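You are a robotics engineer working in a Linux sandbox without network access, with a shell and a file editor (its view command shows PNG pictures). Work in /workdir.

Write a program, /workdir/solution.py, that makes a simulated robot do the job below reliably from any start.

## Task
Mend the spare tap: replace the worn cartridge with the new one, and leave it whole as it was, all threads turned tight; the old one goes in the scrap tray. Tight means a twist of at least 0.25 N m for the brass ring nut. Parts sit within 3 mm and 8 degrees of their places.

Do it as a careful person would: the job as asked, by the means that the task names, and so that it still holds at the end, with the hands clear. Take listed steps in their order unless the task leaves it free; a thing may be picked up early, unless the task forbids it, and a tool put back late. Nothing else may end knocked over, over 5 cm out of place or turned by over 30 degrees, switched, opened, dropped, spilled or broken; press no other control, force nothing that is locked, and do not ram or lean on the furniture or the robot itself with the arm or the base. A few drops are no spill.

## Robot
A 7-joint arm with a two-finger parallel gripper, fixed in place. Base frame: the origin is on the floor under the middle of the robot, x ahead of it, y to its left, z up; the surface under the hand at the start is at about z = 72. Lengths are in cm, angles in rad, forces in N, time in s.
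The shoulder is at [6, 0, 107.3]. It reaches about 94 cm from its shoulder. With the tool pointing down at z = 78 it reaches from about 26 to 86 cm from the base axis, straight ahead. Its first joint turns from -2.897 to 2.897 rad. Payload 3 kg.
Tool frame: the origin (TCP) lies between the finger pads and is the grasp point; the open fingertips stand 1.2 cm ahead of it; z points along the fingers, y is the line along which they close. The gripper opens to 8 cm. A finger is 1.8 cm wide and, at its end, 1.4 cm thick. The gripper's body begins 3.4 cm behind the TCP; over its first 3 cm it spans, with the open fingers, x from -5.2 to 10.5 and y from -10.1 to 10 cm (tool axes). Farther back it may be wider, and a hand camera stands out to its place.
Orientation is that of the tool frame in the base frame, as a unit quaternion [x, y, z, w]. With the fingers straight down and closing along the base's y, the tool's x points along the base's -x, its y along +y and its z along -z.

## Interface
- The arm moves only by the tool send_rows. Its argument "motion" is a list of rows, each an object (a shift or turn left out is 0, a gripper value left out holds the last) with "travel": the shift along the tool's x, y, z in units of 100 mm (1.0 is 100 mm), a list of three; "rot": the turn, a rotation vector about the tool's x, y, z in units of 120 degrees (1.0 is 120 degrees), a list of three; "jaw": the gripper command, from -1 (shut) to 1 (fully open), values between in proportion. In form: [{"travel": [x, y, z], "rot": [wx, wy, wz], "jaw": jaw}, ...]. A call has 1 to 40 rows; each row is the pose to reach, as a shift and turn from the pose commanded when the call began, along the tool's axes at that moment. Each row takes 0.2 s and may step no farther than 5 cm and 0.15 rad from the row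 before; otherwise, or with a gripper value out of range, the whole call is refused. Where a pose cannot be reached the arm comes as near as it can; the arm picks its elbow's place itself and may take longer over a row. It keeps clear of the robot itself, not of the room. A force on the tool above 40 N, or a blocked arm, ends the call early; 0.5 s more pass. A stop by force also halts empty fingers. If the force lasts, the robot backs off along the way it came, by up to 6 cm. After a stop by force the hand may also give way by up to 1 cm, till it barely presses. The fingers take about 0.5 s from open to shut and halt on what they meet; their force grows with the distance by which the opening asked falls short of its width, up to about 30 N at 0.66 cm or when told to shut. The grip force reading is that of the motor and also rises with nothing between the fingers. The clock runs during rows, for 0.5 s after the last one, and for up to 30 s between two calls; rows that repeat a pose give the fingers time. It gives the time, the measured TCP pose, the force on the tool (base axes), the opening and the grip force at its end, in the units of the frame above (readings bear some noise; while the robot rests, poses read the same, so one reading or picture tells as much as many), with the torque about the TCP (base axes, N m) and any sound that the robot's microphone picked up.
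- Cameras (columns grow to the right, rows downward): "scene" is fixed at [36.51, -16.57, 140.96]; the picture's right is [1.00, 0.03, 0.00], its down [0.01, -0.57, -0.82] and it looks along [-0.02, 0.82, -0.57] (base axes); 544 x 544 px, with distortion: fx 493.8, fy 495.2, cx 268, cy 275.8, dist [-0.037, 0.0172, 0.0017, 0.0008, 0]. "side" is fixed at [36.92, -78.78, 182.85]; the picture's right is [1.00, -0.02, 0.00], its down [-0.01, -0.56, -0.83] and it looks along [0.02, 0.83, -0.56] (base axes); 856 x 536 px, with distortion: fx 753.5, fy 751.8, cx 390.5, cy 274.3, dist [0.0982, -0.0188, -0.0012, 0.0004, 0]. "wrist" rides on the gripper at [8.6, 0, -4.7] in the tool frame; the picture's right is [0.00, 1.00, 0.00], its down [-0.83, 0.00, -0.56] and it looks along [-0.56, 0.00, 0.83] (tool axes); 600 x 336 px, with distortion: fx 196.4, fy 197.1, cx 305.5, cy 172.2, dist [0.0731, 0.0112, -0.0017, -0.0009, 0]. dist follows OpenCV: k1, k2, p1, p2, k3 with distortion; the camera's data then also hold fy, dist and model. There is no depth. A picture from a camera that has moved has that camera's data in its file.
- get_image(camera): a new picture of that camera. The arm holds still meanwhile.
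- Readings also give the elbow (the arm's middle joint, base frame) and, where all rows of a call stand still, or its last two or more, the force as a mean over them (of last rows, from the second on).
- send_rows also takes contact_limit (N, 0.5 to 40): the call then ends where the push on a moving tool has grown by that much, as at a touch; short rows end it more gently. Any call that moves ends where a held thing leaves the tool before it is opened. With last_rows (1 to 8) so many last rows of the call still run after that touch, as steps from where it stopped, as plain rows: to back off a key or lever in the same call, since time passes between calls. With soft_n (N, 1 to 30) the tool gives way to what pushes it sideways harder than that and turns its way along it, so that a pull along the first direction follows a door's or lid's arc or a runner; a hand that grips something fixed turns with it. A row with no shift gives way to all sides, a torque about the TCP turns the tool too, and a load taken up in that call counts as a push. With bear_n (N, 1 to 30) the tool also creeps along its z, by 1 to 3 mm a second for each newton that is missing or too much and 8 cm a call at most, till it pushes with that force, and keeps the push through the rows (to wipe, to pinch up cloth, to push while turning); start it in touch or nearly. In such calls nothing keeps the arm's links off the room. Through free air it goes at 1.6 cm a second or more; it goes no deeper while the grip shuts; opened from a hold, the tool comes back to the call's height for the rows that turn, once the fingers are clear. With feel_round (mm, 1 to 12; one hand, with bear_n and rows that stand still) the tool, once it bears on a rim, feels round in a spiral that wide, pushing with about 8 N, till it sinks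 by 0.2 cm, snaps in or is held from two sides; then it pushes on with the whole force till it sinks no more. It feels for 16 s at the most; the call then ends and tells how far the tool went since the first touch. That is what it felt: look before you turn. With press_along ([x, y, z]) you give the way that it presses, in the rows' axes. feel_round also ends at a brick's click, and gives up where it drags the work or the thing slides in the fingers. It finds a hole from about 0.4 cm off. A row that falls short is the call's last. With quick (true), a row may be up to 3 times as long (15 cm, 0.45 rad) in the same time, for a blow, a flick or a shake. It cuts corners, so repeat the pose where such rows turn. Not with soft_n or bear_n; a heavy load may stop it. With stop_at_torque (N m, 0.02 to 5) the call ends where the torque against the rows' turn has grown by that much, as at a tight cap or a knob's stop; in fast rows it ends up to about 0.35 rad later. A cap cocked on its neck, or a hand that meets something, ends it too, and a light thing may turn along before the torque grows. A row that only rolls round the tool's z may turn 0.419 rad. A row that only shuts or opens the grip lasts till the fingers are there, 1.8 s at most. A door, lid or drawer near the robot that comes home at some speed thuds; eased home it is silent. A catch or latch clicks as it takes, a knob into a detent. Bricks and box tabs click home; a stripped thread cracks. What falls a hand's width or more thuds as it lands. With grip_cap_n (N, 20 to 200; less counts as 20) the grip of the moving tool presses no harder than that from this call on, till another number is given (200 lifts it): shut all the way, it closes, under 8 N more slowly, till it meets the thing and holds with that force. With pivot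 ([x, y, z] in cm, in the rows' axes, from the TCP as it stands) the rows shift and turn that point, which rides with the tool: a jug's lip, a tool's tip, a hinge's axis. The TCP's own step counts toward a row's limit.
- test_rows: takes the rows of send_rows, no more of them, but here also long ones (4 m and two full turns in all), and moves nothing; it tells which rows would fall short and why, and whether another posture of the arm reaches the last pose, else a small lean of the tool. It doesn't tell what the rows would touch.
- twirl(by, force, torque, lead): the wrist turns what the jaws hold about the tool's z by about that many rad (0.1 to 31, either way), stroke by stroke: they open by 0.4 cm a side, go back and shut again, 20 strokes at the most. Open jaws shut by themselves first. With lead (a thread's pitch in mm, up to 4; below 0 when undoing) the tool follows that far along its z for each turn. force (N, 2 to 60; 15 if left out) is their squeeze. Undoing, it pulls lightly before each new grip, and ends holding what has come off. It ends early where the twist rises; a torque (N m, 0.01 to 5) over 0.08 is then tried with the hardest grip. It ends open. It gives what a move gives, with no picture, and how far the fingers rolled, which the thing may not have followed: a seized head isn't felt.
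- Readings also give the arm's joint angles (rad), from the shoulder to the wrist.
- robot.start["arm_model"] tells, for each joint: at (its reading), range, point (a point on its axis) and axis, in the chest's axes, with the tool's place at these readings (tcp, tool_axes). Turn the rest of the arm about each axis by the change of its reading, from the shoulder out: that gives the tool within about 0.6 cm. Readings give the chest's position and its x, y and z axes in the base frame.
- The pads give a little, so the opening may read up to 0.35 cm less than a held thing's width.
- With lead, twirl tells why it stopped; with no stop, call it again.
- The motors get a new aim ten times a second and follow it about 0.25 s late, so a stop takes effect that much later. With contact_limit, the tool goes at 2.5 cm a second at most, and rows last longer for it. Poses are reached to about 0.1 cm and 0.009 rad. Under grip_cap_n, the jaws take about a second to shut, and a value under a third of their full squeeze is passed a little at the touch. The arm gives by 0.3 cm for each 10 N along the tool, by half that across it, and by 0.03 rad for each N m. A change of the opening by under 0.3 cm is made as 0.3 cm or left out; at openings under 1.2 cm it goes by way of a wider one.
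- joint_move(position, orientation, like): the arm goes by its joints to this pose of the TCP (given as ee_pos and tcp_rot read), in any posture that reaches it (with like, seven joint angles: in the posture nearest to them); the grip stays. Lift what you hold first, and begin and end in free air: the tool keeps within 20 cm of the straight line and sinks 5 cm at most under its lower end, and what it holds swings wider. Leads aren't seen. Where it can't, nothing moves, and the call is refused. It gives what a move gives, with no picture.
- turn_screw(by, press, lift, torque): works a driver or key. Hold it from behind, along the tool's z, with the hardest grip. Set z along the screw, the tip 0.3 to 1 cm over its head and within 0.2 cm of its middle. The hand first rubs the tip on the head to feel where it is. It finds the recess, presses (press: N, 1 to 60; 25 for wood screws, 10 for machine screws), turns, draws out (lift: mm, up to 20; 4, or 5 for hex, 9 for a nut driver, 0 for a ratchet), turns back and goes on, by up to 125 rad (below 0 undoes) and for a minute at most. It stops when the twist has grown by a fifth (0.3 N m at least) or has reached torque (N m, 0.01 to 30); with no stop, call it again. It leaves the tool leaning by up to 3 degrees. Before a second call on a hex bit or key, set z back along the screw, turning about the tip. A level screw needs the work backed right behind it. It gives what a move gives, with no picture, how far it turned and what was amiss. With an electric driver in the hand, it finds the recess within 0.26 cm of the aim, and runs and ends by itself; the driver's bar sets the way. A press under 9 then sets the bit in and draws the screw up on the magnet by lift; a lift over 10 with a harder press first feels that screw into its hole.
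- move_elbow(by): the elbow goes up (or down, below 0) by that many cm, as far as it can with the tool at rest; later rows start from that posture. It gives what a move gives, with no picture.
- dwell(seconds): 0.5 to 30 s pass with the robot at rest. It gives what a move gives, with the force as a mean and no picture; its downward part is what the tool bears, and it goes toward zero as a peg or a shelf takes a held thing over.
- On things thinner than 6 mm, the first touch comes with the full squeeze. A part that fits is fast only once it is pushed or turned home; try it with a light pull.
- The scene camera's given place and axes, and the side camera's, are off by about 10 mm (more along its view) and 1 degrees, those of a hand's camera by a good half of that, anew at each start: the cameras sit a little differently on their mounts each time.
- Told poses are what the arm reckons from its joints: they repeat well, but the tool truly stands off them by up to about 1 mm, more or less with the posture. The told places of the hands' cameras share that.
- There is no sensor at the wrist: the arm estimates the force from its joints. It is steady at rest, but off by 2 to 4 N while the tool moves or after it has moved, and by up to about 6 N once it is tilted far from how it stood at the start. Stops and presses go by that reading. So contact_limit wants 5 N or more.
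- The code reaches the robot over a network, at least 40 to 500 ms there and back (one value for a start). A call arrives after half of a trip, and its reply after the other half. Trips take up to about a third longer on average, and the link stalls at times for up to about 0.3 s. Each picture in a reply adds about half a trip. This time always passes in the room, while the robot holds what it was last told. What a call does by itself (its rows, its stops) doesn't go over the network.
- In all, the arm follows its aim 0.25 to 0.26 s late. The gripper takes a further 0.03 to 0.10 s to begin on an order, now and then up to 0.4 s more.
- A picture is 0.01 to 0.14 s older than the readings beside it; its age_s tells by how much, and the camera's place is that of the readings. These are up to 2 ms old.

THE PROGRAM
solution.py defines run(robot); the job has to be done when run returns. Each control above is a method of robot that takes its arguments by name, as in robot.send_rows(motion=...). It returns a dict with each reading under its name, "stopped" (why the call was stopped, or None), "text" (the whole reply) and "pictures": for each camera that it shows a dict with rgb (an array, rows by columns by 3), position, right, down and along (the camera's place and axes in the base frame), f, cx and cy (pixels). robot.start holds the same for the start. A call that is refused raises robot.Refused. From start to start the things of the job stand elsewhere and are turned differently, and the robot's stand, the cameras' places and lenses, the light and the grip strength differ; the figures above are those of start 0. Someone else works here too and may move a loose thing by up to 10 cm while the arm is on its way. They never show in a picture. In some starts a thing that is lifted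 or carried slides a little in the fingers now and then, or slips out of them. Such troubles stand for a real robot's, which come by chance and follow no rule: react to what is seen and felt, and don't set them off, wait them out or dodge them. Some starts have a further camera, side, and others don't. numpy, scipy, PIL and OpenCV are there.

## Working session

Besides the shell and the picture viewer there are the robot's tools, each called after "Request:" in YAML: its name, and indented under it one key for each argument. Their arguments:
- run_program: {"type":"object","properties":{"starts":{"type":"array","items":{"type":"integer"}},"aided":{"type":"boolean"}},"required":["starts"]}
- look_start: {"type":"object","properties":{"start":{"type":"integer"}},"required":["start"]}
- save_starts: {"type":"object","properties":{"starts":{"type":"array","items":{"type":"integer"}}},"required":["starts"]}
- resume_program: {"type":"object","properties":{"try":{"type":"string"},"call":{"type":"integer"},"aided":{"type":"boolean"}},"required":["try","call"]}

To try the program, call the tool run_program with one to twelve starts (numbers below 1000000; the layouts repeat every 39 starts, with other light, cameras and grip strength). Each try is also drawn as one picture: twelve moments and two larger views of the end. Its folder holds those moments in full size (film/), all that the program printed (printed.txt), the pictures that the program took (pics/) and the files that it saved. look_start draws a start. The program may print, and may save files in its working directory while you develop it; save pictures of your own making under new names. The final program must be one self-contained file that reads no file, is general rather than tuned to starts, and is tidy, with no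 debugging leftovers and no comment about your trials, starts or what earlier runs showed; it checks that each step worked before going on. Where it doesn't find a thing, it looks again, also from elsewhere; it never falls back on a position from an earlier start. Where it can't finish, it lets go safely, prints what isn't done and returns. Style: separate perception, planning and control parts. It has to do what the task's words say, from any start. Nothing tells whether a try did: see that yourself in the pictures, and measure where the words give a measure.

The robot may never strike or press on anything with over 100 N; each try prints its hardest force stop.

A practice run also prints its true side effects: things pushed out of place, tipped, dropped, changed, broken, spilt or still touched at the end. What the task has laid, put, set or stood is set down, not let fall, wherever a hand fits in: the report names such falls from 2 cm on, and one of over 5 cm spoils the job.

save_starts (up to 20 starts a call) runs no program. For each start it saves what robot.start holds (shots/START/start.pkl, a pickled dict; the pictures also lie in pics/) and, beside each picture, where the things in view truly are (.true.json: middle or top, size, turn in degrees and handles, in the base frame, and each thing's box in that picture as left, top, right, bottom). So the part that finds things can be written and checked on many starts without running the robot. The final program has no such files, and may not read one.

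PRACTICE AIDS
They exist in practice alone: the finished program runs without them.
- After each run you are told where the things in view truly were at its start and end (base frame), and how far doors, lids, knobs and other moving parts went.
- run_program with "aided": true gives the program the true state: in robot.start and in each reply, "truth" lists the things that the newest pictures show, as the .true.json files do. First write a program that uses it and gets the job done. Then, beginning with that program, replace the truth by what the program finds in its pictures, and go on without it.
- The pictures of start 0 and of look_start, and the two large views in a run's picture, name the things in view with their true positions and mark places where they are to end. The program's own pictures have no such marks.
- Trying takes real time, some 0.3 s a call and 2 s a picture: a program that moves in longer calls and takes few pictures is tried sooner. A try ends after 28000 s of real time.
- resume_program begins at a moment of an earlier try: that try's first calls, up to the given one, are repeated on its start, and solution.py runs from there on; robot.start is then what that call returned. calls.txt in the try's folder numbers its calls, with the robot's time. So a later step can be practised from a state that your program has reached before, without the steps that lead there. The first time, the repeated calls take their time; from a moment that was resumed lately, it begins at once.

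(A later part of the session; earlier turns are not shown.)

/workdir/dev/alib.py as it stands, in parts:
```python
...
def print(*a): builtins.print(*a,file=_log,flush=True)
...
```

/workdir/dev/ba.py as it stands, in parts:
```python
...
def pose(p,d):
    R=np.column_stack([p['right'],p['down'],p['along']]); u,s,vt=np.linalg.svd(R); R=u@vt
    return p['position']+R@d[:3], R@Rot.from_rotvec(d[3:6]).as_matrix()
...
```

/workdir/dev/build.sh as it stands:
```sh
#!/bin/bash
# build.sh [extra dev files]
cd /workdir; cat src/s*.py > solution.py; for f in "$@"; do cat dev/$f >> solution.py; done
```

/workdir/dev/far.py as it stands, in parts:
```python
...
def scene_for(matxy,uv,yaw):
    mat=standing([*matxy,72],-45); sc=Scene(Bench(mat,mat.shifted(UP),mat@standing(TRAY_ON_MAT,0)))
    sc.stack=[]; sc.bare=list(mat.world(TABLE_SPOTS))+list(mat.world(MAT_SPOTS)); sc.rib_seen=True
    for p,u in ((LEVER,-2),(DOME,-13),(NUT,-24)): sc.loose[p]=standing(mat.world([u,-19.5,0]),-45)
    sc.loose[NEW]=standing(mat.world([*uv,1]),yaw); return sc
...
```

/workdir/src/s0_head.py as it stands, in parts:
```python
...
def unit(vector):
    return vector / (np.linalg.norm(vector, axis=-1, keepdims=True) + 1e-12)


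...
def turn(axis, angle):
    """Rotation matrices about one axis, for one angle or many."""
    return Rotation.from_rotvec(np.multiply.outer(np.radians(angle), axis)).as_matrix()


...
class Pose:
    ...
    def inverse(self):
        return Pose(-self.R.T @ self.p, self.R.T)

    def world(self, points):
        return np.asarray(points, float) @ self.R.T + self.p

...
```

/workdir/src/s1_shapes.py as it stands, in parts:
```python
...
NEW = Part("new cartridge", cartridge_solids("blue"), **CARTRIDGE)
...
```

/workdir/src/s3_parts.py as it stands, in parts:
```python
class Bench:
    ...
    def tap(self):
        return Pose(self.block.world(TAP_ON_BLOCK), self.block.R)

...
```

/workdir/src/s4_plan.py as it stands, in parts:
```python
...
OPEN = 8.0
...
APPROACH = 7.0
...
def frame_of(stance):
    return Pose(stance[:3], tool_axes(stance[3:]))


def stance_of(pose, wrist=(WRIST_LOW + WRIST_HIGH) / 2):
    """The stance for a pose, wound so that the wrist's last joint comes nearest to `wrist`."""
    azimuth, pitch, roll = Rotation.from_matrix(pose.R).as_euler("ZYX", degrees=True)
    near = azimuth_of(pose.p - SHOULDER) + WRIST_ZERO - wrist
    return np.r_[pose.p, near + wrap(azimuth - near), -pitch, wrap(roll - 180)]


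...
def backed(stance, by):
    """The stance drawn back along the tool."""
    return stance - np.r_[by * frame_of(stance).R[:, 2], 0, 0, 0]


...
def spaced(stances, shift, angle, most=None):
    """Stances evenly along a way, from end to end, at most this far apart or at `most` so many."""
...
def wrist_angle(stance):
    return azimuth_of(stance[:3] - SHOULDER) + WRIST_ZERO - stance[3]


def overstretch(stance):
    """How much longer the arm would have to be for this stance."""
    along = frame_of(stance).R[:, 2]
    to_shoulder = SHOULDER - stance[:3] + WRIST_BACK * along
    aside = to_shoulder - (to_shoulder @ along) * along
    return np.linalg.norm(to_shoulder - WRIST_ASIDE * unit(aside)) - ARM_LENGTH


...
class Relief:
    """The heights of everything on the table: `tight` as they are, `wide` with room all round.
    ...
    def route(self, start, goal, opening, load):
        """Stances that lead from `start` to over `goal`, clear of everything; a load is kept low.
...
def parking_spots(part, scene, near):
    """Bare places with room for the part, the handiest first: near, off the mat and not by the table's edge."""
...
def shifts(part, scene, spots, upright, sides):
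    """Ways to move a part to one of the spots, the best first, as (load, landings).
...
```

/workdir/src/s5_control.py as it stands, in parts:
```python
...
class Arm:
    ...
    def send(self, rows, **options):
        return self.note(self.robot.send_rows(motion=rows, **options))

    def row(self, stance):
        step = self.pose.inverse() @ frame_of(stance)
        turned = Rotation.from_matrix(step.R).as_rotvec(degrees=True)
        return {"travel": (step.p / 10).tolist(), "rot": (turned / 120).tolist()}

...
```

```bash
cd /workdir && cat src/s5_control.py
```

```text
# ----------------------------------------------------------------------------------------------
# Control
# ----------------------------------------------------------------------------------------------

FREE_PACE, CARRY_PACE, TOUCH_PACE = 3.5, 1.8, 0.4
THREAD, THREAD_LEAD = 1080.0, 0.2
TIGHT = {2: 0.55, 6: 0.36}  # N m as a mean of so many readings, with room for noise over the 0.25 asked for
SURVEY = ((2, -8, 32, -90), (0, -8, 22, -90), (-3, 0, 28, 0), (0, 0, 27, -90), (0, 0, 27, 180))
ATTEMPTS = 22


class Lost(Exception):
    """A part is no longer where it was thought to be."""

    def __init__(self, near, not_on_tap=False):
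        super().__init__("a part went astray")
        self.near, self.not_on_tap = near, not_on_tap


class Arm:
    """The robot's controls and its latest readings."""

    def __init__(self, robot):
        self.robot, self.load, self.sounds = robot, None, []
        self.note(robot.start)

    def note(self, reply):
        self.pose = Pose(np.array(reply["ee_pos"], float), Rotation.from_quat(reply["tcp_rot"]).as_matrix())
        swing, self.wrist = np.degrees(reply["joint angles"])[[2, 6]]
        self.elbow_aside = abs(swing) > 70
        self.stance = stance_of(self.pose, self.wrist)
        self.opening, self.force = reply["gripper_width"], np.array(reply["ft_force"], float)
        self.twist = reply["wrist_torque"][2]
        self.sounds += [line for line in reply.get("text", "").splitlines() if line.startswith("heard")]
        if self.load and self.opening < 0.3:
            print(f"The {self.load.part.name} slipped out of the fingers.")
            self.load = None
            raise Lost(self.pose.p)
        return reply

    def heard(self, sound):
        return any(sound in line for line in self.sounds)

    def send(self, rows, **options):
        return self.note(self.robot.send_rows(motion=rows, **options))

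    def row(self, stance):
        step = self.pose.inverse() @ frame_of(stance)
        turned = Rotation.from_matrix(step.R).as_rotvec(degrees=True)
        return {"travel": (step.p / 10).tolist(), "rot": (turned / 120).tolist()}

    def can_follow(self, stances):
        rows = [self.row(each) for each in spaced([self.stance, *stances], 3.0, 12.0, most=40)[1:]]
        try:
            return "fall short" not in self.robot.test_rows(motion=rows)["text"]
        except self.robot.Refused:
            return False

    def follow(self, stances, pace, **options):
        """Goes through the stances at `pace` cm a row; tells whether it was not stopped on the way."""
        steps = spaced([self.stance, *stances], pace, 7.0)[1:]
        for batch in np.array_split(steps, 1 + len(steps) // 39):
            if self.send([self.row(each) for each in [*batch, batch[-1]]], **options)["stopped"]:
                return False
            if np.linalg.norm(self.pose.p - batch[-1][:3]) > 1.5:
                return False
        return True

    def feel(self, stance, limit=6, pace=TOUCH_PACE):
        """Goes gently towards a stance; tells whether it got there without meeting anything."""
        return self.follow([stance], pace, contact_limit=limit)

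    def straighten(self):
        """Brings the elbow back over the line from the shoulder to the tool, which stays where it is."""
        posture = np.radians([azimuth_of(self.pose.p - SHOULDER), 0, 0, 115, 0, 65, self.wrist])
        self.note(self.robot.joint_move(position=self.pose.p.tolist(), like=posture.tolist(),
                                        orientation=Rotation.from_matrix(self.pose.R).as_quat().tolist()))

    def jaws(self, opening):
        """Sets the fingers; a stop by force may halt them, so then they are told again."""
        rows = [{"jaw": opening / 4 - 1}] * 3
        if self.send(rows)["stopped"]:
            self.send(rows)

    def close_on(self, *loads):
        """Shuts the fingers; tells whether they hold one of these, going by its width, or else opens them."""
        before = self.opening
        self.jaws(0)
        self.load = next((load for load in loads if -0.4 < self.opening - load.width < 0.35), None)
        if self.load is None:
            self.jaws(min(before, OPEN))
        return self.load is not None

    def let_go(self, opening):
        """Takes the push off the tool, then opens."""
        self.load = None
        if self.force[2] > 8:
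            self.follow([raised(self.stance, 0.02 * self.force[2])], TOUCH_PACE)
        self.jaws(opening)

    def roll(self, angle, lead, step, **options):
        """Turns the downward tool about the vertical, following a thread of this lead; tells how far it turned."""
        before = self.stance[3]
        angles = np.linspace(0, angle, int(np.ceil(abs(angle) / step - 1e-6)) + 1)[1:] if abs(angle) > 0.1 else [0.0]
        self.send([{"travel": [0, 0, -lead * each / 3600], "rot": [0, 0, -each / 120]} for each in angles], **options)
        return self.stance[3] - before

    def inch_round(self):
        """Screws the tool down by a small step; gives the torque after it."""
        self.roll(-2, THREAD_LEAD, 2)
        return self.twist

    def twirl(self, angle):
        """Screws the nut down with a light grip, till it resists; tells how far the fingers turned."""
        reply = self.note(self.robot.twirl(by=float(np.radians(angle)), force=15, lead=10 * THREAD_LEAD))
        return abs(np.degrees(float(reply.get("fingers rolled", np.radians(angle)))))

    def picture(self, camera="wrist"):
        return self.robot.get_image(camera=camera)["pictures"][camera]


class Scout:
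    """Takes the hand's camera round and keeps the scene up to date."""

    def __init__(self, arm):
        self.arm, self.mount, self.wood, self.scene = arm, np.zeros(6), None, None
        self.found_unmoved = None

    def travel(self, goal):
        """Goes round everything to over `goal`; an elbow that has swung aside is first put right, high up."""
        arm = self.arm
        if arm.elbow_aside and not arm.load:
            self.cross(overhead(azimuth_of(arm.pose.p - SHOULDER)))
            arm.straighten()
        self.cross(goal)

    def cross(self, goal):
        """Follows a route to over `goal`; held up on the way, it tries again from higher up."""
        arm, relief = self.arm, Relief(self.scene)
        pace = CARRY_PACE if arm.load else FREE_PACE
        for _ in range(3):
            if arm.follow(relief.route(arm.stance, goal, arm.opening, arm.load), pace):
                return
            goal = raised(goal, 3)
            arm.follow([drawn_in(raised(arm.stance, 3))], CARRY_PACE)
            if arm.elbow_aside:
                arm.straighten()
        raise Trouble("the arm was held up on its way")

    def view(self):
        return View(self.arm.picture(), self.mount, map(self.arm.pose.world, fingers(self.arm.opening)))

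    def view_from(self, point, azimuth):
        self.travel(downward(point, azimuth))
        return self.view()

    def graded(self, views, part):
        """The views, made ready for finding this part."""
        scene = self.scene
        fixtures = [cloud[::7] for cloud in scene.fixtures()] + [scene.bench.tap.world(TAP_TOP)]
        for view in views:
            grade_colours(view, self.wood, scene.bench, fixtures, scene.clouds(part))
        return views

    def find_mat(self):
        """Rough poses of the mat: from where the hand is, and then from a look all round."""
        arm = self.arm
        views = [View(arm.picture("scene")), self.view()]
        yield search_mat(views, arm.pose.p)
        for bearing in (25, 55, 85):
            stance = overhead(bearing)
            arm.follow([raised(arm.stance, max(stance[2] - arm.stance[2], 0)), stance], FREE_PACE)
            views.append(self.view())
        yield search_mat(views, overhead(55)[:3])

    def survey(self):
        """Measures the bench and the camera's mount, and finds the new cartridge."""
        for mat in self.find_mat():
            views = mat and self.measure_bench(mat)
            if views:
                break
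        else:
            raise Trouble("the tap was not found")
        bench = self.scene.bench
        self.wood = wood_colour(views[0], bench.mat)
        self.scene.bare = [spot for spot in bench.mat.world(TABLE_SPOTS) if is_bare(views, self.wood, spot)]
        self.scene.bare += list(bench.mat.world(MAT_SPOTS))
        place = bench.mat.world([-16, 0, 0])
        sighting = find_part(NEW, self.graded(views, NEW), bench, place, 13)
        if sighting.credible and find_rib(views, sighting.pose.p) is not None:
            self.record(NEW, sighting.pose, views)
        elif not (self.locate(NEW, sighting.pose.p if sighting.credible else place)
                  or self.locate(NEW, place, far=True)):
            raise Trouble("the new cartridge was not found")

    def measure_bench(self, mat):
        """Looks at the mat from several sides; gives the views if they show it and the block."""
        def set_up(mat, block):
            self.scene = Scene(Bench(mat, block, mat @ standing(TRAY_ON_MAT, 0)))

        set_up(mat, mat.shifted(MAT.height * UP))
        views = []
        for *point, azimuth in SURVEY:
            tap = self.scene.bench.tap
            views.append(self.view_from(tap.world(point), tap.yaw + azimuth))
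            if len(views) == 1:
                mat, mat_fit = search_slab(views[0], MAT, mat, views[0].green, 8, 10)
                block, block_fit = search_slab(views[0], BLOCK, mat.shifted(MAT.height * UP), 1 - views[0].green, 8, 14)
                if min(mat_fit, block_fit) < 0.25:
                    return None
                set_up(mat, block)
        fitted = fit_slabs(views, [MAT, BLOCK], [mat, block], self.mount, True)
        if fitted is None:
            return None
        set_up(*fitted[0])
        self.mount = fitted[1]
        return views

    def measure_tap(self):
        """Finds the tap anew, for it slides on the mat while it is worked on."""
        bench = self.scene.bench
        for point, reach, twist in (([0, 0, 23], 1.6, 20), ([0, -8, 27], 11, 20), ([0, -6, 30], 5, 70)):
            view = self.view_from(bench.tap.world(point), bench.tap.yaw - 90)
            block, fit = search_slab(view, BLOCK, bench.block, 1 - view.green, reach, twist)
            fitted = fit > 0.25 and fit_slabs([view], [BLOCK], [block], self.mount, False)
            if fitted:
                bench.block = fitted[0][0]
                return
        raise Trouble("the tap could not be measured")

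    def measure_tray(self):
        bench = self.scene.bench
        for point in ([-5, -3, 25], [-5, -8, 32]):
            view = self.view_from(bench.tray.world(point), bench.mat.yaw - 90)
            tray, fit = search_slab(view, TRAY, bench.tray, view.red, 11, 20)
            if fit > 0.3:
                bench.tray = tray
                return
        raise Trouble("the scrap tray was not found")

    def record(self, part, pose, views):
        """Notes where a part lies; the new cartridge's turn counts as known only once its rib was seen."""
        self.scene.loose[part] = self.scene.as_laid(part, pose)
        if part is NEW:
            rib = find_rib(views, pose.p) if pose.tilt < 5 else None
            if rib is None and pose.tilt < 5:
                rib = find_rib(views + self.views_round(pose.p, aside=13), pose.p)
            self.scene.rib_seen = rib is not None
            if self.scene.rib_seen:
                self.scene.loose[part] = standing(pose.p, rib)

    def views_round(self, point, aside=0):
        """Views of a place from three sides; with the hand `aside`, from farther out and between those."""
        tap = self.scene.bench.tap.p
        point = at_height(point, tap[2] + (22.5 if np.linalg.norm((point - tap)[:2]) < 22 else 17))
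        azimuths = azimuth_of(point - SHOULDER) + WRIST_ZERO - np.array([84, -36, -156])
        return [self.view_from(point + aside * heading(azimuth + 95), azimuth)
                for azimuth in azimuths[::1 if self.arm.wrist > -36 else -1]]

    def look_round(self, part, point):
        """Looks at a place from three sides; gives the views and what they show of the part."""
        views = self.graded(self.views_round(point), part)
        return views, find_part(part, views, self.scene.bench, point, 12)

    def locate(self, part, near, far=False):
        """Searches the table for a part around a point, or `far` and wide; tells whether it was found."""
        before = self.scene.loose.pop(part, None)
        places = self.scene.bench.mat.world(lattice(span(36, 18), [-27, -10, 7], [0.0]))
        distances = np.linalg.norm((places - near)[:, :2], axis=1)
        for point in places[np.argsort(distances)] if far else [near]:
            views, sighting = self.look_round(part, point)
            middle = sighting.pose.world(part.centre)
            if sighting.credible and np.linalg.norm((middle - point)[:2]) > 5:
                views, sighting = self.look_round(part, middle)
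            if sighting.credible and self.scene.bench.within(sighting.pose.p):
                self.record(part, sighting.pose, views)
                if before and np.linalg.norm(before.p - sighting.pose.p) < 0.5:
                    self.found_unmoved = self.scene.loose[part]
                return True
        return False

    def confirm(self, part):
        """Checks from where the hand is that a part lies as thought, unless a single view can't be trusted to."""
        pose = self.scene.loose[part]
        if blends_in(part, pose) or pose is self.found_unmoved:
            return
        sighting = find_again(part, self.graded([self.view()], part)[0], self.scene.bench, pose)
        moved = np.linalg.norm(sighting.pose.p - pose.p) > (1.1 if part is LEVER else 0.8)
        turned = pose.tilt < 5 and abs(wrap(sighting.pose.yaw - pose.yaw)) > 3.5
        if moved or turned or not sighting.credible:
            print(f"The {part.name} is not seen where it was.")
            raise Lost(pose.world(part.centre))
```

```bash
cd /workdir && cat src/s6_job.py
```

```text
class Job:
    """The steps of the repair."""

    def __init__(self, robot):
        self.arm = Arm(robot)
        self.scout = Scout(self.arm)
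        self.engaged = THREAD

    @property
    def scene(self):
        return self.scout.scene

    def see_through(self, step, part):
        """Repeats a step till it tells that it is done, finding the part again whenever it gets lost."""
        for _ in range(ATTEMPTS):
            try:
                if step(part):
                    return
            except Lost as lost:
                self.recover(part, lost)
        raise Trouble(f"the {part.name} would not go where it should")

    def recover(self, part, lost):
        """Looks for a part; one that isn't seen nearby is first taken to have fallen back onto the tap."""
        self.withdraw()
        if part in self.scene.stack:
            self.scene.stack.remove(part)
        if self.scout.locate(part, lost.near):
            return
        if not lost.not_on_tap:
            self.scene.stack.append(part)
        elif not self.scout.locate(part, lost.near, far=True):
            raise Trouble(f"the {part.name} could not be found")

    def withdraw(self):
        self.arm.follow([backed(self.arm.stance, 3), drawn_in(backed(self.arm.stance, APPROACH))], CARRY_PACE)
        if self.arm.opening < OPEN - 0.3:
            self.arm.jaws(OPEN)

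    def ready(self, part):
        """The way to take a part for fitting, if it stands ready for that."""
        if part in self.scene.loose and (part is not NEW or self.scene.rib_seen):
            return fitting_load(part, self.scene)
        return None

    def set_aside(self, part):
        """Gets a part off the tap and upright where it can be taken for fitting."""
        if part in self.scene.stack:
            self.take_off(part)
            self.put_down(parking_spots(part, self.scene, self.arm.pose.p))
        elif not self.ready(part):
            self.stand_up(part)
        return self.ready(part) is not None

    def scrap(self, part):
        """Tells whether a part lies in the tray, or else takes it there; from the tap it goes round the spout."""
        self.scout.measure_tray()
        if self.scene.in_tray(part):
            return True
        if part in self.scene.stack:
            self.take_off(part)
            self.scout.travel(np.r_[self.scene.bench.tap.world([3, -10.5, 7]), self.arm.stance[3:]])
            self.put_down(tray_spots(self.scene))
        elif not self.carry(part, tray_spots(self.scene), upright=False):
            self.stand_up(part)
        return False

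    def install(self, part):
        """Puts a part on the tap and makes it fast; one that won't go is set aside and measured anew."""
        arm, load = self.arm, self.ready(part)
        if load is None:
            self.set_aside(part)
            return False
        self.scout.measure_tap()
        self.pick(load)
        if not self.insert(part, fitting_stance(part, load.grip, self.scene)):
            self.pull_free()
            self.put_down(parking_spots(part, self.scene, arm.pose.p))
            raise Lost(self.scene.loose[part].p)
        self.scene.stack.append(part)
        fast = self.screw_down() if part is NUT else self.press_home(part)
        self.withdraw()
        return fast

    def take_off(self, part):
        """Takes a part off the tap; one that has fallen back onto it may be perched above its seat."""
        arm, scene = self.arm, self.scene
        self.scout.measure_tap()
        loads = [from_above(part, hold) for hold in (part.hold, *part.other_holds) if hold.x == 0]
        stance = fitting_stance(part, loads[0].grip, scene)
        if part is NUT:
            stance[3] += wrist_angle(stance) - 95
        self.scout.travel(stance)
        for perch in (0, 1.3, 2.6, 0):
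            arm.feel(raised(stance, perch), limit=8, pace=0.8)
            if arm.close_on(*loads):
                break
        else:
            raise Lost(stance[:3], not_on_tap=True)
        if part is NUT:
            self.unscrew()
        self.pull_free()
        scene.stack.remove(part)

    def pull_free(self):
        """Lifts the held part a little and checks that it rises without the tap coming along."""
        arm, low = self.arm, self.arm.stance
        for _ in range(3):
            arm.follow([raised(low, 0.9)], 0.3)
            if arm.force[2] < -8:
                break
            if arm.stance[2] > low[2] + 0.6:
                return
        arm.feel(low)
        arm.let_go(OPEN)
        raise Lost(low[:3])

    def on_thread(self):
        """Whether the held nut withstands a light pull; if not, it stays lifted."""
        arm, low = self.arm, self.arm.stance
        if arm.feel(raised(low, 0.8), pace=0.1) or arm.stance[2] > low[2] + 0.4:
            return False
        arm.follow([low], TOUCH_PACE)
        return True

    def unscrew(self):
        """Turns the held nut back, stroke by stroke, till a light pull lifts it.

        At the thread's start it may bind; then the stroke ends, lest the tap turn along, and a short
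        turn the other way eases it.
        """
        arm, load = self.arm, self.arm.load
        for _ in range(12):
            if self.engaged < -40 and not self.on_thread():
                return
            if arm.wrist < 0:
                arm.let_go(6.5)
                arm.roll(arm.wrist - 109, 0, 22)
                if not arm.close_on(load):
                    raise Lost(arm.pose.p)
            guard = {"stop_at_torque": 0.3} if self.engaged < 150 else {}
            stroke = min(arm.wrist + 200, 290)
            turned = arm.roll(stroke, THREAD_LEAD, 15, **guard)
            if turned < stroke - 60:
                turned += arm.roll(-30, THREAD_LEAD, 15)
            self.engaged -= turned
        arm.let_go(OPEN)
        raise Trouble("the ring nut would not come off")

    def pick(self, load):
        """Takes up a loose part, looking again on the way down in case it has been moved."""
        arm, part = self.arm, load.part
        stance = stance_of(self.scene.loose[part] @ load.grip)
        self.scout.travel(backed(stance, APPROACH))
        if load.opening < OPEN:
            arm.jaws(load.opening)
        just_clear = 2.0 - load.grip.local(part.fine.points)[:, 2].min()
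        for back in (APPROACH, min(just_clear, APPROACH - 1.5)):
            arm.follow([backed(stance, back)], CARRY_PACE)
            self.scout.confirm(part)
        arm.feel(stance, limit=8, pace=0.6)
        if np.linalg.norm(arm.pose.p - stance[:3]) > 0.5 or not arm.close_on(load):
            raise Lost(arm.pose.p)
        del self.scene.loose[part]

    def stand_up(self, part):
        """Brings a loose part nearer to upright at a bare spot; if it is hemmed in, room is made first.

        Half hidden, it may have been seen wrongly, so in the end its pose doesn't bar the way to its neighbours.
        """
        middle, neighbours = self.scene.loose[part].world(part.centre), self.scene.neighbours(part)
        if self.carry(part, parking_spots(part, self.scene, middle), upright=True):
            return
        if self.clear_away(neighbours, middle):
            raise Lost(middle)
        push = self.nudge(part)
        if not push.any():
            del self.scene.loose[part]
            self.clear_away(neighbours, middle)
        raise Lost(middle + push)

    def carry(self, part, spots, upright):
        """Takes a part to one of the spots by the best way that the arm can follow; tells whether there was one."""
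        arm, scene = self.arm, self.scene
        relief, left_behind = Relief(scene), Relief(scene, part)
        ways = (islice(shifts(part, scene, spots, upright, range(0, 360, step)), 20) for step in (15, 4))
        for load, options in chain.from_iterable(ways):
            pick = stance_of(scene.loose[part] @ load.grip)
            there = [*relief.route(arm.stance, backed(pick, APPROACH), OPEN, None), pick]
            for landing in options if arm.can_follow(there) else []:
                if arm.can_follow([*there, *left_behind.route(pick, landing.stance, load.width, load), landing.stance]):
                    self.pick(load)
                    self.land(landing)
                    return True
        return False

    def clear_away(self, parts, place):
        """Carries one of these parts well away from a place; tells whether any was tried."""
        for part in parts:
            spots = [spot for spot in parking_spots(part, self.scene, place) if np.linalg.norm(spot - place) > 16]
            try:
                if self.carry(part, spots, upright=True):
                    return True
            except Lost as lost:
                self.recover(part, lost)
                return True
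        return False

    def nudge(self, part):
        """Pushes a part towards open ground with the shut fingers, if there is a way; gives the push."""
        arm, scene = self.arm, self.scene
        for first, last in nudges(part, scene):
            above = backed(first, APPROACH)
            if arm.can_follow([*Relief(scene).route(arm.stance, above, OPEN, None), first, last]):
                self.scout.travel(above)
                arm.jaws(0)
                arm.follow([above], CARRY_PACE)
                if arm.feel(first, limit=8, pace=0.6):
                    arm.feel(last, limit=10)
                return (last - first)[:3]
        return np.zeros(3)

    def put_down(self, spots):
        """Sets the held part down at the first of the spots that will do, without tilting it."""
        arm, scene = self.arm, self.scene
        azimuths = scene.bench.mat.yaw + np.array([0, 180, -90, -45])
        azimuths = azimuths[np.argsort(np.abs(wrap(azimuths - arm.stance[3])))]
        options = list(landings(arm.load, stance_of(arm.load.grip)[4], azimuths, spots, scene, Relief(scene)))
        if not options:
            raise Trouble(f"there is no room to put the {arm.load.part.name} down")
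        self.land(min(options, key=lambda landing: landing.drop))

    def land(self, landing):
        """Lowers the held part till it touches, lets it go and sees how it has come to rest."""
        arm, load = self.arm, self.arm.load
        self.scout.travel(landing.stance)
        arm.feel(raised(landing.stance, -1.2 if landing.drop < 0.1 else 0))
        arm.let_go(opening_for(load.width))
        self.scene.laid[load.part] = landing.pose
        if landing.pose.tilt > 2 or landing.drop > 0.3 or load.part is NEW:
            raise Lost(landing.pose.world(load.part.centre))
        self.scene.loose[load.part] = standing(landing.pose.p, landing.pose.yaw)
        self.withdraw()
        self.scout.confirm(load.part)

    def insert(self, part, home):
        """Lowers the held part onto the tap, feeling for the way in; tells whether it went down.

        A nut that has slid in the fingers seems to stop short, so there a light pull decides.
        """
        arm = self.arm
        rest = raised(home, THREAD_LEAD * THREAD / 360) if part is NUT else home
        self.scout.travel(rest)
        arm.sounds.clear()
        arm.feel(raised(rest, -0.6))
        if arm.stance[2] < rest[2] + 0.4 or (part is NUT and self.on_thread()):
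            return True
        arm.send([{}] * 3, bear_n=8, feel_round=4)
        return arm.stance[2] < rest[2] + (0.4 if part is NUT else 0.8)

    def press_home(self, part):
        """Pushes a part onto its seat and lets go; the dome and the lever must be heard to snap in."""
        arm = self.arm
        arm.send([{}] * 10, bear_n=16, soft_n=3)
        if part is not NEW and not arm.heard("snap"):
            arm.send([{}] * 10, bear_n=30, soft_n=3)
        arm.let_go(opening_for(arm.load.width))
        return part is NEW or arm.heard("snap")

    def screw_down(self):
        """Runs the nut down most of its thread, then tightens it; tells whether both worked."""
        arm, load = self.arm, from_above(NUT, NUT.hold)
        arm.let_go(OPEN)
        self.scout.measure_tap()
        stance = fitting_stance(NUT, load.grip, self.scene)
        self.scout.travel(stance)
        arm.feel(raised(stance, THREAD_LEAD * THREAD / 360), limit=8, pace=0.8)
        self.engaged = 0.0
        for _ in range(3):
            self.engaged += arm.twirl(THREAD - 60 - self.engaged)
            if self.engaged > THREAD - 180:
                return self.tighten(load)
        return False

    def tighten(self, load):
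        """Turns the nut on in small steps till the torque is well over that of the empty hand.

        A torque that lasts need not be as high as a peak, for the whole tap may slide round under it.
        """
        arm = self.arm
        for _ in range(3):
            arm.roll(arm.wrist + 100, 0, 22)
            empty = np.mean([arm.inch_round() for _ in range(10)])
            if not arm.close_on(load):
                return False
            twists, tight = [], False
            while not tight and len(twists) < 80:
                twists.append(arm.inch_round() - empty)
                tight = any(sum(twists[-count:]) / count >= least for count, least in TIGHT.items())
            self.engaged = min(self.engaged + 2 * len(twists), THREAD)
            arm.let_go(OPEN)
            if tight:
                print(f"The ring nut took a twist of about {max(np.convolve(twists, [0.5, 0.5])):.2f} N m.")
                return True
        return False

    def stand_clear(self):
        """Sets down whatever is still held and lifts the hand away from the work."""
        arm = self.arm
        if arm.load:
            try:
                self.put_down(parking_spots(arm.load.part, self.scene, arm.pose.p))
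            except (Trouble, Lost):
                if arm.load:
                    arm.feel(raised(arm.stance, TABLE_Z - arm.stance[2]))
        arm.let_go(OPEN)
        if self.scene:
            self.withdraw()
            self.scout.travel(downward(self.scene.bench.tap.world([0, -14, 32]), self.scene.bench.tap.yaw - 90))


def run(robot):
    job = Job(robot)
    steps = [(f"take off the {part.name}", job.set_aside, part) for part in (LEVER, DOME, NUT)]
    steps += [("put the worn cartridge in the scrap tray", job.scrap, WORN)]
    steps += [(f"fit the {part.name}", job.install, part) for part in (NEW, NUT, DOME, LEVER)]
    try:
        job.scout.survey()
        while steps:
            job.see_through(*steps[0][1:])
            print("Done:", steps.pop(0)[0])
    except Exception as trouble:
        print(f"Stopped: {trouble}. Not done:", "; ".join(step[0] for step in steps))
    try:
        job.stand_clear()
    except (Trouble, Lost, robot.Refused) as trouble:
        print(f"The hand could not be taken clear: {trouble}")
```

```bash
cd /workdir && cat dev/proxy.py dev/resume.py; ls runs/080_start230 | head -20; grep -n "test" runs/080_start230/log.txt | head -8 | cut -c1-400; head -c 1500 runs/080_start230/printed.txt
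```

```text
# ---- development recorder ----
import pickle, traceback, time as _time, builtins, sys
np.set_printoptions(precision=2, suppress=True, linewidth=200)
_log = open('log.txt', 'w')
def log(*a): builtins.print(*a, file=_log, flush=True)
NAMES = {LEVER: 'chrome lever', DOME: 'chrome dome', NUT: 'brass ring nut', WORN: 'worn cartridge', NEW: 'new cartridge'}
MID = {LEVER: [4.05, 0, 2.15], DOME: [0, 0, 1.3], NUT: [0, 0, .95], WORN: [0.1, 0, 3.45], NEW: [0.1, 0, 3.45]}
class Proxy:
    def __init__(s, robot):
        s.robot, s.start, s.Refused, s.truth, s.n, s.k, s.job = robot, robot.start, robot.Refused, {}, 0, 0, None
        s.last = robot.start; s.see(robot.start)
    def see(s, rep):
        t = rep.get('truth') or []
        for th in (t['things'] if isinstance(t, dict) else t): s.truth['floor' if 'top' in th else th['name']] = th
    def __getattr__(s, name):
        def call(**kw):
            who = '<'.join([f.name for f in traceback.extract_stack()[::-1] if f.name not in ('call', 'send', 'follow', 'picture', 'view', '<listcomp>', 'wrapped', 'view_from', 'cross', 'views_round')][:3])
            s.k += 1; rep = getattr(s.robot, name)(**kw); s.see(rep)
            if name == 'get_image':
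                pc = rep['pictures'][kw['camera']]; f = 'p%03d_%s' % (s.n, who.split('<')[0]); s.n += 1
                open(f + '.png', 'wb').write(cv2.imencode('.png', pc['rgb'][..., ::-1])[1].tobytes())
                a = s.job.arm
                pickle.dump({'pic': {k: v for k, v in pc.items() if k != 'rgb'}, 'ee': a.pose.p, 'R': a.pose.R, 'w': a.opening, 'truth': dict(s.truth)}, open(f + '.pkl', 'wb'))
                log('%3d     pic' % s.k, f)
            elif name == 'test_rows': log('%3d     test' % s.k, rep['text'].split('(')[0][:24], rep['text'].partition('(')[2][:50])
            else:
                P = Pose(np.array(rep['ee_pos'], float), Rotation.from_quat(rep['tcp_rot']).as_matrix()); q7 = np.degrees(rep['joint angles'][6]); st = stance_of(P, q7)
                sc = s.job.scene; loc = sc.bench.tap.local(P.p) + [0, 0, 73] if sc else P.p
                extra = [t for t in rep['text'].split('\n')[7:] if not t.startswith(('joint', 'elbow', 'chest', 'stopped', 'mean', 'grasp_f', 'stops so far'))]
                h = ''; ld = s.job.arm.load
                if ld and NAMES[ld.part] in s.truth and 'truth' in rep:
                    t = s.truth[NAMES[ld.part]]; h = 'off%s tilt %d' % (P.local(t['centre']) - ld.grip.local(MID[ld.part]), t['tilt'])
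                log('%3d t%.0f %-28s n%d %s %s q3 %.0f q7 %.0f F%s w %.2f' % (s.k, rep['time_s'], who, len(kw.get('motion', [])), loc, np.round(st[3:]).astype(int), np.degrees(rep['joint angles'][2]), q7, np.round(rep['ft_force']).astype(int), rep['gripper_width']), h, 'Tz %.2f' % rep['wrist_torque'][2] if 'tighten' in who or 'unscrew' in who else '', (rep.get('stopped') or '')[:60], extra or '')
            return rep
        return call
def _trace(cls, name, show):
    inner = getattr(cls, name)
    def wrapped(self, *a, **k):
        t0 = _time.process_time()
        try: out = inner(self, *a, **k)
        except Lost as e: log('      ##', name, 'LOST', e.near); raise
        log('      ##', name, show(self, out, *a), '%.1fs' % (_time.process_time() - t0)); return out
    setattr(cls, name, wrapped)
def _part(sc, part):
    P = sc.loose.get(part); t = PX.truth.get(NAMES[part])
    if P is None: return part.name + ' not loose'
    s = '%s at %s yaw %.0f tilt %.0f' % (part.name, sc.bench.tap.local(P.p), P.yaw, P.tilt)
    if t and AIDED: s += ' | err %s yaw %.0f tilt %d' % (P.world(MID[part]) - t['centre'], wrap(P.yaw - t['yaw'] + (90 if part in (NEW, WORN) else 0)) * part.keyed, t['tilt'])
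    return s
def _tap(sc):
    t = PX.truth.get('spare tap'); T = sc.bench.tap; s = 'tap %s yaw %.1f' % (T.p, T.yaw)
    if t and AIDED: s += ' | err %s %.1f' % ((T.p - t['centre'] + 5.25 * heading(t['yaw']))[:2], wrap(T.yaw - t['yaw']))
    return s
_trace(Scout, 'confirm', lambda s, o, part: _part(s.scene, part))
_trace(Scout, 'locate', lambda s, o, part, *a: _part(s.scene, part) + ' rib %s' % s.scene.rib_seen)
_trace(Scout, 'look_round', lambda s, o, part, *a: 'support %.1f tilt %.0f' % (o[1].support, o[1].pose.tilt))
_trace(Scout, 'measure_tap', lambda s, o: _tap(s.scene))
_trace(Scout, 'survey', lambda s, o: '%s mount %s bare %d; %s rib %s' % (_tap(s.scene), s.mount, len(s.scene.bare), _part(s.scene, NEW), s.scene.rib_seen))
for _n in ('set_aside', 'scrap', 'install'): _trace(Job, _n, lambda s, o, part: '======== %s %s' % (part.name, o))
_fa = find_again
def find_again(*a):
    o = _fa(*a); log('      ## find_again support %.1f moved %s' % (o.support, o.pose.p - a[3].p)); return o
_init = Job.__init__
def _job(self, robot): robot.job = self; _init(self, robot)
Job.__init__ = _job
_run = run
def run(robot):
    global PX, AIDED
    PX = Proxy(robot); AIDED = bool(PX.truth)
    try: _run(PX)
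    except Exception: log(traceback.format_exc()); raise
    finally:
        for k in list(NAMES.values()) + ['spare tap']: log(PX.truth.get(k))
_st = Job.see_through
def _see_through(self, *a):
    try: return _st(self, *a)
    except Trouble: raise
    except Exception: log(traceback.format_exc()); raise
Job.see_through = _see_through
_trace(Job, 'clear_away', lambda s, o, parts, at: '%s %s LOST?' % ([p.name for p in parts], o))


# ---- development: begin in the middle of a job ----
def _run(robot):
    job = Job(robot); cfg = eval(open('/workdir/dev/resume.cfg').read())
    if cfg.get('open'): job.arm.jaws(OPEN); job.withdraw()
    job.scout.scene = None
    mat = standing(np.r_[cfg['tap'], 72] + 2 * heading(-45), -45)
    views = job.scout.measure_bench(mat); sc = job.scene
    job.scout.wood = wood_colour(views[0], sc.bench.mat)
    sc.bare = list(sc.bench.mat.world(TABLE_SPOTS)) + list(sc.bench.mat.world(MAT_SPOTS))
    sc.stack = cfg['stack']; job.engaged = cfg.get('engaged', THREAD)
    for part, (u, v, z, yaw) in cfg['loose'].items(): sc.loose[part] = standing(sc.bench.tap.world([u, v, z]), yaw)
    sc.rib_seen = True
    for part, uv in cfg.get('locate', {}).items(): job.scout.locate(part, sc.bench.tap.world([*uv, 0]))
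    for name, part in cfg['steps']:
        job.see_through(getattr(job, name), part); print('Done', name, part.name)
    job.stand_clear()
calls.txt
film
film.png
log.txt
p000_measure_bench.pkl
p000_measure_bench.png
p001_measure_bench.pkl
p001_measure_bench.png
p002_measure_bench.pkl
p002_measure_bench.png
p003_measure_bench.pkl
p003_measure_bench.png
p004_measure_bench.pkl
p004_measure_bench.png
p005_look_round.pkl
p005_look_round.png
p006_look_round.pkl
p006_look_round.png
p007_look_round.pkl
p007_look_round.png
25: 23     test would fall short: row 16 row 16: joint 7 at its end (1 is at the shoulder);
26: 24     test would fall short: row 16 row 16: joint 7 at its end (1 is at the shoulder);
27: 25     test would fall short: row 16 row 16: joint 7 at its end (1 is at the shoulder);
28: 26     test would fall short: row 16 row 16: joint 7 at its end (1 is at the shoulder);
29: 27     test would fall short: row 16 row 16: joint 7 at its end (1 is at the shoulder);
30: 28     test would fall short: row 16 row 16: joint 7 at its end (1 is at the shoulder);
31: 29     test would fall short: row 16 row 16: joint 7 at its end (1 is at the shoulder);
32: 30     test would fall short: row 16 row 16: joint 7 at its end (1 is at the shoulder);
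Traceback (most recent call last):
  File "solution.py", line 1792, in run
    try: _run(PX)
         ~~~~^^^^
  File "solution.py", line 1819, in _run
    job.see_through(getattr(job, name), part); print('Done', name, part.name)
    ~~~~~~~~~~~~~~~^^^^^^^^^^^^^^^^^^^^^^^^^^
  File "solution.py", line 1798, in _see_through
    try: return _st(self, *a)
                ~~~^^^^^^^^^^
  File "solution.py", line 1404, in see_through
    raise Trouble(f"the {part.name} would not go where it should")
<run_path>.Trouble: the new cartridge would not go where it should
```

```bash
cd /workdir && dev/build.sh && cat dev/far2.py; sed -n 15,26p runs/080_start230/log.txt | cut -c1-220; grep test runs/080_start230/log.txt | cut -c8-90 | sort | uniq -c | sort -rn | head
```

```text
from far import *
for uv in ((-16.9,7.3),(-16.9,6.5),(-16.9,5.5),(-16.9,7.8),(-20,6),(-13,9.5)):
    sc=scene_for((49.2,66.1),uv,152); pose=sc.loose[NEW]; t=time.time(); out=[]
    for step in (15,4):
        out+=list(islice(shifts(NEW,sc,parking_spots(NEW,sc,pose.p),True,range(0,360,step)),3))
    print(uv,'r %.1f'%np.hypot(*(pose.p-SHOULDER)[:2]),len(out),'%.1fs'%(time.time()-t))
    for l,ls in out[:2]:
        s=stance_of(pose@l.grip); print('   ',s,l.grip.p,l.width,'over %.2f wrist %.0f'%(overstretch(s),wrist_angle(s)),ls[0].stance,'tilt %.0f'%ls[0].pose.tilt)
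 15 t270 travel<look_round<locate     n19 [-10.97  -3.11  95.53] [407   0   0] q3 21 q7 -155 F[1 0 0] w 8.00    
 16     pic p007_look_round
      ## look_round support 11.6 tilt 0 3.4s
 17 t275 travel<record<locate         n4 [-20.22  -7.45  95.55] [406   0   0] q3 22 q7 -147 F[0 0 1] w 8.00    
 18     pic p008_record
 19 t280 travel<record<locate         n19 [-3.74 -0.65 95.4 ] [287   0   0] q3 8 q7 -44 F[ 0 -1  1] w 8.00    
 20     pic p009_record
 21 t285 travel<record<locate         n19 [-6.99 -3.13 95.49] [166   0   0] q3 -12 q7 74 F[-1 -1  1] w 8.00    
 22     pic p010_record
      ## locate new cartridge at [-14.68   7.29   0.01] yaw 153 tilt 0 | err [ 0.02  0.05 -0.04] yaw 1 tilt 0 rib False 3.9s
 23     test would fall short: row 16 row 16: joint 7 at its end (1 is at the shoulder);
 24     test would fall short: row 16 row 16: joint 7 at its end (1 is at the shoulder);
    704  test would fall short: row 16 row 16: joint 7 at its end (1 is at the shoulder);
     31   test would fall short: row 16 row 16: joint 7 at its end (1 is at the shoulder);
```

```bash
cd /workdir/dev && cat far.py | head -30; cat > far3.py <<'E'
from far import *
sc=scene_for((47.7,67.5),(-14.68,7.29),153); pose=sc.loose[NEW]
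start=np.r_[sc.bench.tap.world([-6.99,-3.13,22.5]),166,0,0]
relief=Relief(sc)
for step in (15,4):
  for l,ls in list(islice(shifts(NEW,sc,parking_spots(NEW,sc,pose.p),True,range(0,360,step)),20))[:20]:
    s=stance_of(pose@l.grip); print(step,s,'over %.2f wrist %.0f'%(overstretch(s),wrist_angle(s)))
there=[*relief.route(start,backed(s,APPROACH),OPEN,None),s]
for i,r in enumerate(spaced([start,*there],3.0,12.0,most=40)[1:]): print(i+1,r,'%.0f %.1f'%(wrist_angle(r),overstretch(r)))
E
python far3.py
```

```text
import sys,time; sys.path.insert(0,'/workdir')
from solution import *
np.set_printoptions(precision=1,suppress=True,linewidth=160)
def scene_for(matxy,uv,yaw):
    mat=standing([*matxy,72],-45); sc=Scene(Bench(mat,mat.shifted(UP),mat@standing(TRAY_ON_MAT,0)))
    sc.stack=[]; sc.bare=list(mat.world(TABLE_SPOTS))+list(mat.world(MAT_SPOTS)); sc.rib_seen=True
    for p,u in ((LEVER,-2),(DOME,-13),(NUT,-24)): sc.loose[p]=standing(mat.world([u,-19.5,0]),-45)
    sc.loose[NEW]=standing(mat.world([*uv,1]),yaw); return sc
if __name__=='__main__':
    sc=scene_for((49.2,66.1),(-16.9,7.3),152); pose=sc.loose[NEW]
    print(pose.p, 'fit', fitting_load(NEW,sc), 'roofed', sc.roofed(NEW))
    relief=Relief(sc,NEW)
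    for step in (15,4):
        g=list(any_grips(NEW,pose,range(0,360,step))); r=[(l,s) for l,s in g if with_room(l,pose,relief)]
        print(step,len(g),len(r), len(list(islice(shifts(NEW,sc,parking_spots(NEW,sc,pose.p),True,range(0,360,step)),5))))
        for l,s in g[::max(1,len(g)//12)]: print(s, l.width, 'over %.1f'%overstretch(s), 'wrist %.0f'%wrist_angle(s), 'rise %.1f'%relief.rise(s,hand(l.width+1.4,l.width),relief.tight)[0])
    print(len(list(nudges(NEW,sc))))
    for pitch in (0,15,30,45,60,75): 
        for z in (75.4,78.2,79.6):
            s=np.r_[42.4,83.2,z,66.4,pitch,0]; print(pitch,z,'%.1f %.1f'%(overstretch(s),overstretch(backed(s,7))),'wrist %.0f'%wrist_angle(s),'rise %.1f'%relief.rise(s,hand(5),relief.tight)[0],end=' | ')
        print()Traceback (most recent call last):
  File "/workdir/dev/far3.py", line 8, in <module>
    there=[*relief.route(start,backed(s,APPROACH),OPEN,None),s]
                                      ^
NameError: name 's' is not defined. Did you mean: 'sc'?
```

```bash
cd /workdir/dev && tail -7 ../runs/080_start230/log.txt | cut -c1-250; sed -i 's/sc=scene_for((47.7,67.5),(-14.68,7.29),153)/sc=scene_for((49.2,66.1),(-16.9,7.3),152)/' far3.py; python far3.py
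```

```text
{'name': 'chrome lever', 'centre': [36.9, 50.9, 74.2], 'size': [12.5, 4.4, 4.3], 'yaw': -45.0, 'tilt': 0, 'foot_top_z': [72.0, 76.3]}
{'name': 'chrome dome', 'centre': [26.2, 61.6, 73.3], 'size': [5.5, 5.5, 2.6], 'yaw': -45.0, 'tilt': 0, 'foot_top_z': [72.0, 74.6]}
{'name': 'brass ring nut', 'centre': [18.4, 69.3, 73.0], 'size': [4.9, 4.9, 1.9], 'yaw': -80.0, 'tilt': 0, 'foot_top_z': [72.0, 73.9]}
{'name': 'worn cartridge', 'centre': [58.8, 48.1, 76.9], 'size': [3.5, 3.7, 6.9], 'yaw': 0.0, 'tilt': 0, 'foot_top_z': [73.4, 80.3]}
{'name': 'new cartridge', 'centre': [42.4, 83.2, 76.5], 'size': [3.5, 3.7, 6.9], 'yaw': -118.0, 'tilt': 0, 'foot_top_z': [73.0, 79.9]}
{'name': 'spare tap', 'centre': [51.4, 63.9, 79.3], 'size': [23.5, 12.0, 12.6], 'yaw': -45.0, 'tilt': 0, 'foot_top_z': [73.0, 85.6]}
15 [ 41.9  82.7  80.1 407.   52.5   0. ] over -0.13 wrist -156
15 [ 41.9  82.6  80.  407.   60.   -0. ] over -0.24 wrist -156
15 [ 41.8  82.6  79.9 407.   67.5   0. ] over -0.20 wrist -156
15 [ 41.9  82.7  80.1 407.   52.5   0. ] over -0.13 wrist -156
15 [ 41.9  82.6  80.  407.   60.   -0. ] over -0.24 wrist -156
15 [ 41.9  82.7  80.1 407.   52.5   0. ] over -0.13 wrist -156
15 [ 41.8  82.6  79.9 407.   67.5   0. ] over -0.20 wrist -156
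15 [ 41.9  82.6  80.  407.   60.   -0. ] over -0.24 wrist -156
15 [ 41.8  82.6  79.9 407.   67.5   0. ] over -0.20 wrist -156
15 [ 41.9  82.7  80.1 407.   52.5   0. ] over -0.13 wrist -156
15 [ 41.9  82.6  80.  407.   60.   -0. ] over -0.24 wrist -156
15 [ 41.8  82.6  79.9 407.   67.5   0. ] over -0.20 wrist -156
15 [ 41.9  82.7  80.1 407.   52.5   0. ] over -0.13 wrist -156
15 [ 41.9  82.6  80.  407.   60.   -0. ] over -0.24 wrist -156
15 [ 41.8  82.6  79.9 407.   67.5   0. ] over -0.20 wrist -156
4 [ 42.   82.6  80.1 412.   52.5   0. ] over -0.22 wrist -162
4 [ 41.9  82.7  80.1 408.   52.5   0. ] over -0.16 wrist -157
4 [ 41.9  82.7  80.1 404.   52.5   0. ] over -0.04 wrist -153
4 [ 41.9  82.7  80.  404.   60.   -0. ] over -0.22 wrist -153
4 [ 41.9  82.6  80.  408.   60.    0. ] over -0.24 wrist -157
4 [ 41.8  82.7  80.  400.   60.   -0. ] over -0.10 wrist -149
4 [ 41.9  82.6  80.  412.   60.    0. ] over -0.19 wrist -162
4 [ 41.8  82.6  79.9 404.   67.5   0. ] over -0.24 wrist -153
4 [ 41.8  82.7  79.9 400.   67.5   0. ] over -0.18 wrist -149
4 [ 41.9  82.6  79.9 408.   67.5   0. ] over -0.17 wrist -157
4 [ 42.   82.6  80.1 412.   52.5   0. ] over -0.22 wrist -162
4 [ 41.9  82.7  80.1 408.   52.5   0. ] over -0.16 wrist -157
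4 [ 41.9  82.7  80.1 404.   52.5   0. ] over -0.04 wrist -153
4 [ 42.   82.6  80.1 412.   52.5   0. ] over -0.22 wrist -162
4 [ 41.9  82.7  80.1 408.   52.5   0. ] over -0.16 wrist -157
4 [ 41.9  82.7  80.1 404.   52.5   0. ] over -0.04 wrist -153
4 [ 41.9  82.7  80.  404.   60.   -0. ] over -0.22 wrist -153
4 [ 41.8  82.7  80.  400.   60.   -0. ] over -0.10 wrist -149
4 [ 41.9  82.6  80.  408.   60.    0. ] over -0.24 wrist -157
4 [ 41.9  82.6  80.  412.   60.    0. ] over -0.19 wrist -162
1 [ 40.5  70.6  95.5 177.9   0.    0. ] 70 -1.2
2 [ 40.4  71.   95.5 189.8   0.    0. ] 58 -0.9
3 [ 40.3  71.3  95.5 201.6   0.    0. ] 47 -0.7
4 [ 40.2  71.7  95.5 213.5   0.    0. ] 35 -0.4
5 [ 40.   72.1  95.5 225.4   0.    0. ] 23 -0.1
6 [ 39.8  72.3  95.5 237.3   0.    0. ] 12 -0.0
7 [ 39.6  72.4  95.5 249.2   0.    0. ] -0 -0.0
8 [ 39.4  72.5  95.5 261.    0.    0. ] -12 -0.0
9 [ 39.1  72.6  95.5 272.9   0.    0. ] -23 -0.0
10 [ 38.9  72.7  95.5 284.8   0.    0. ] -35 -0.0
11 [ 38.7  72.8  95.5 296.7   0.    0. ] -47 -0.0
12 [ 38.5  72.9  95.5 308.5   0.    0. ] -59 -0.0
13 [ 38.2  73.   95.5 320.4   0.    0. ] -70 -0.0
14 [ 38.   73.1  95.5 332.3   0.    0. ] -82 -0.0
15 [ 37.8  73.2  95.5 344.2   0.    0. ] -94 -0.0
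16 [ 37.6  73.3  95.5 356.1   0.    0. ] -105 -0.0
17 [ 37.3  73.4  95.5 367.9   0.    0. ] -117 -0.0
18 [ 37.1  73.5  95.5 379.8   0.    0. ] -129 -0.0
19 [ 36.9  73.6  95.5 391.7   0.    0. ] -140 -0.0
20 [ 36.7  73.7  95.5 403.6   0.    0. ] -152 -0.0
21 [ 36.9  74.6  95.5 412.    2.5   0. ] -160 -0.0
22 [ 38.   77.3  95.5 412.   10.9   0. ] -160 -0.0
23 [ 38.2  77.8  95.5 412.   22.2   0. ] -160 -3.1
24 [ 38.2  77.8  95.5 412.   34.1   0. ] -160 -6.1
25 [ 38.2  77.8  95.5 412.   46.    0. ] -160 -8.2
26 [ 38.2  77.8  95.5 412.   57.8   0. ] -160 -9.2
27 [ 38.2  77.8  93.1 412.   60.    0. ] -160 -8.9
28 [ 38.2  77.8  90.1 412.   60.    0. ] -160 -8.4
29 [ 38.9  78.7  87.5 412.   60.    0. ] -161 -6.8
30 [ 39.9  80.   85.  412.   60.    0. ] -161 -4.6
31 [ 40.9  81.3  82.5 412.   60.    0. ] -161 -2.4
32 [ 41.9  82.6  80.  412.   60.    0. ] -162 -0.2
```

```bash
cd /workdir/dev && cat ed.py; python - <<'E'
from ed import *
import re
p='/workdir/src/s5_control.py'; s=open(p).read()
old=s[s.index("    def row(self, stance):"):s.index("    def can_follow")]
new='''    def rows(self, stances):
        """Rows that lead through the stances; their turn runs on past half a turn."""
        rows, turned = [], np.zeros(3)
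        for stance in stances:
            step = self.pose.inverse() @ frame_of(stance)
            short = Rotation.from_matrix(step.R).as_rotvec(degrees=True)
            turned = short - 360 * unit(short) if np.linalg.norm(short - turned) > 180 else short
            rows.append({"travel": (step.p / 10).tolist(), "rot": (turned / 120).tolist()})
        return rows

'''
s=s.replace(old,new)
s=s.replace("rows = [self.row(each) for each in spaced([self.stance, *stances], 3.0, 12.0, most=40)[1:]]","rows = self.rows(spaced([self.stance, *stances], 3.0, 12.0, most=40)[1:])")
s=s.replace("self.send([self.row(each) for each in [*batch, batch[-1]]], **options)","self.send(self.rows([*batch, batch[-1]]), **options)")
open(p,'w').write(s)
E
grep -n "\.row(\|def unit" -A2 ../src/*.py; cd ..; dev/build.sh proxy.py resume.py
```

```text
def sub(f,a,b):
    f='/workdir/src/'+f; s=open(f).read(); assert s.count(a)==1,(f,s.count(a),a); open(f,'w').write(s.replace(a,b))
def cut(f,a,b,new):
    f='/workdir/src/'+f; s=open(f).read(); i=s.index(a); j=s.index(b,i) if b else len(s); open(f,'w').write(s[:i]+new+s[j:])
../src/s0_head.py:23:def unit(vector):
../src/s0_head.py-24-    return vector / (np.linalg.norm(vector, axis=-1, keepdims=True) + 1e-12)
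../src/s0_head.py-25-
```

Request:
resume_program:
  try: "076_start230"
  call: 102
  aided: true

```text
start 230: the program ran to its end; ended at 382 s after 64 calls; force stops 0; side effects: none; picture: runs/081_start230/film.png
truly, at the start (base frame, cm): new cartridge middle [38.7, 75.6, 76.5], turned -115.0 degrees; chrome dome middle [47.7, 67.5, 85.5], turned -45.0 degrees; chrome lever middle [50.6, 64.7, 89.0], turned -45.0 degrees; scrap tray top [58.7, 48.1, 73.4], turned -45.0 degrees
truly, at the end (base frame, cm): new cartridge middle [47.6, 67.6, 85.7], turned -46.0 degrees; brass ring nut middle [18.4, 69.3, 73.0], turned -80.0 degrees; chrome dome middle [26.2, 61.6, 73.3], turned -45.0 degrees; chrome lever middle [36.9, 50.9, 74.2], turned -45.0 degrees; worn cartridge middle [58.8, 48.1, 76.9], turned 0.0 degrees; scrap tray top [58.7, 48.1, 73.4], turned -45.0 degrees; spare tap middle [51.4, 63.9, 79.3], turned -45.0 degrees; green work board middle [49.2, 66.1, 72.5], turned -45.0 degrees; scrap tray middle [58.7, 48.1, 74.1], turned -45.0 degrees
Done install new cartridge
```

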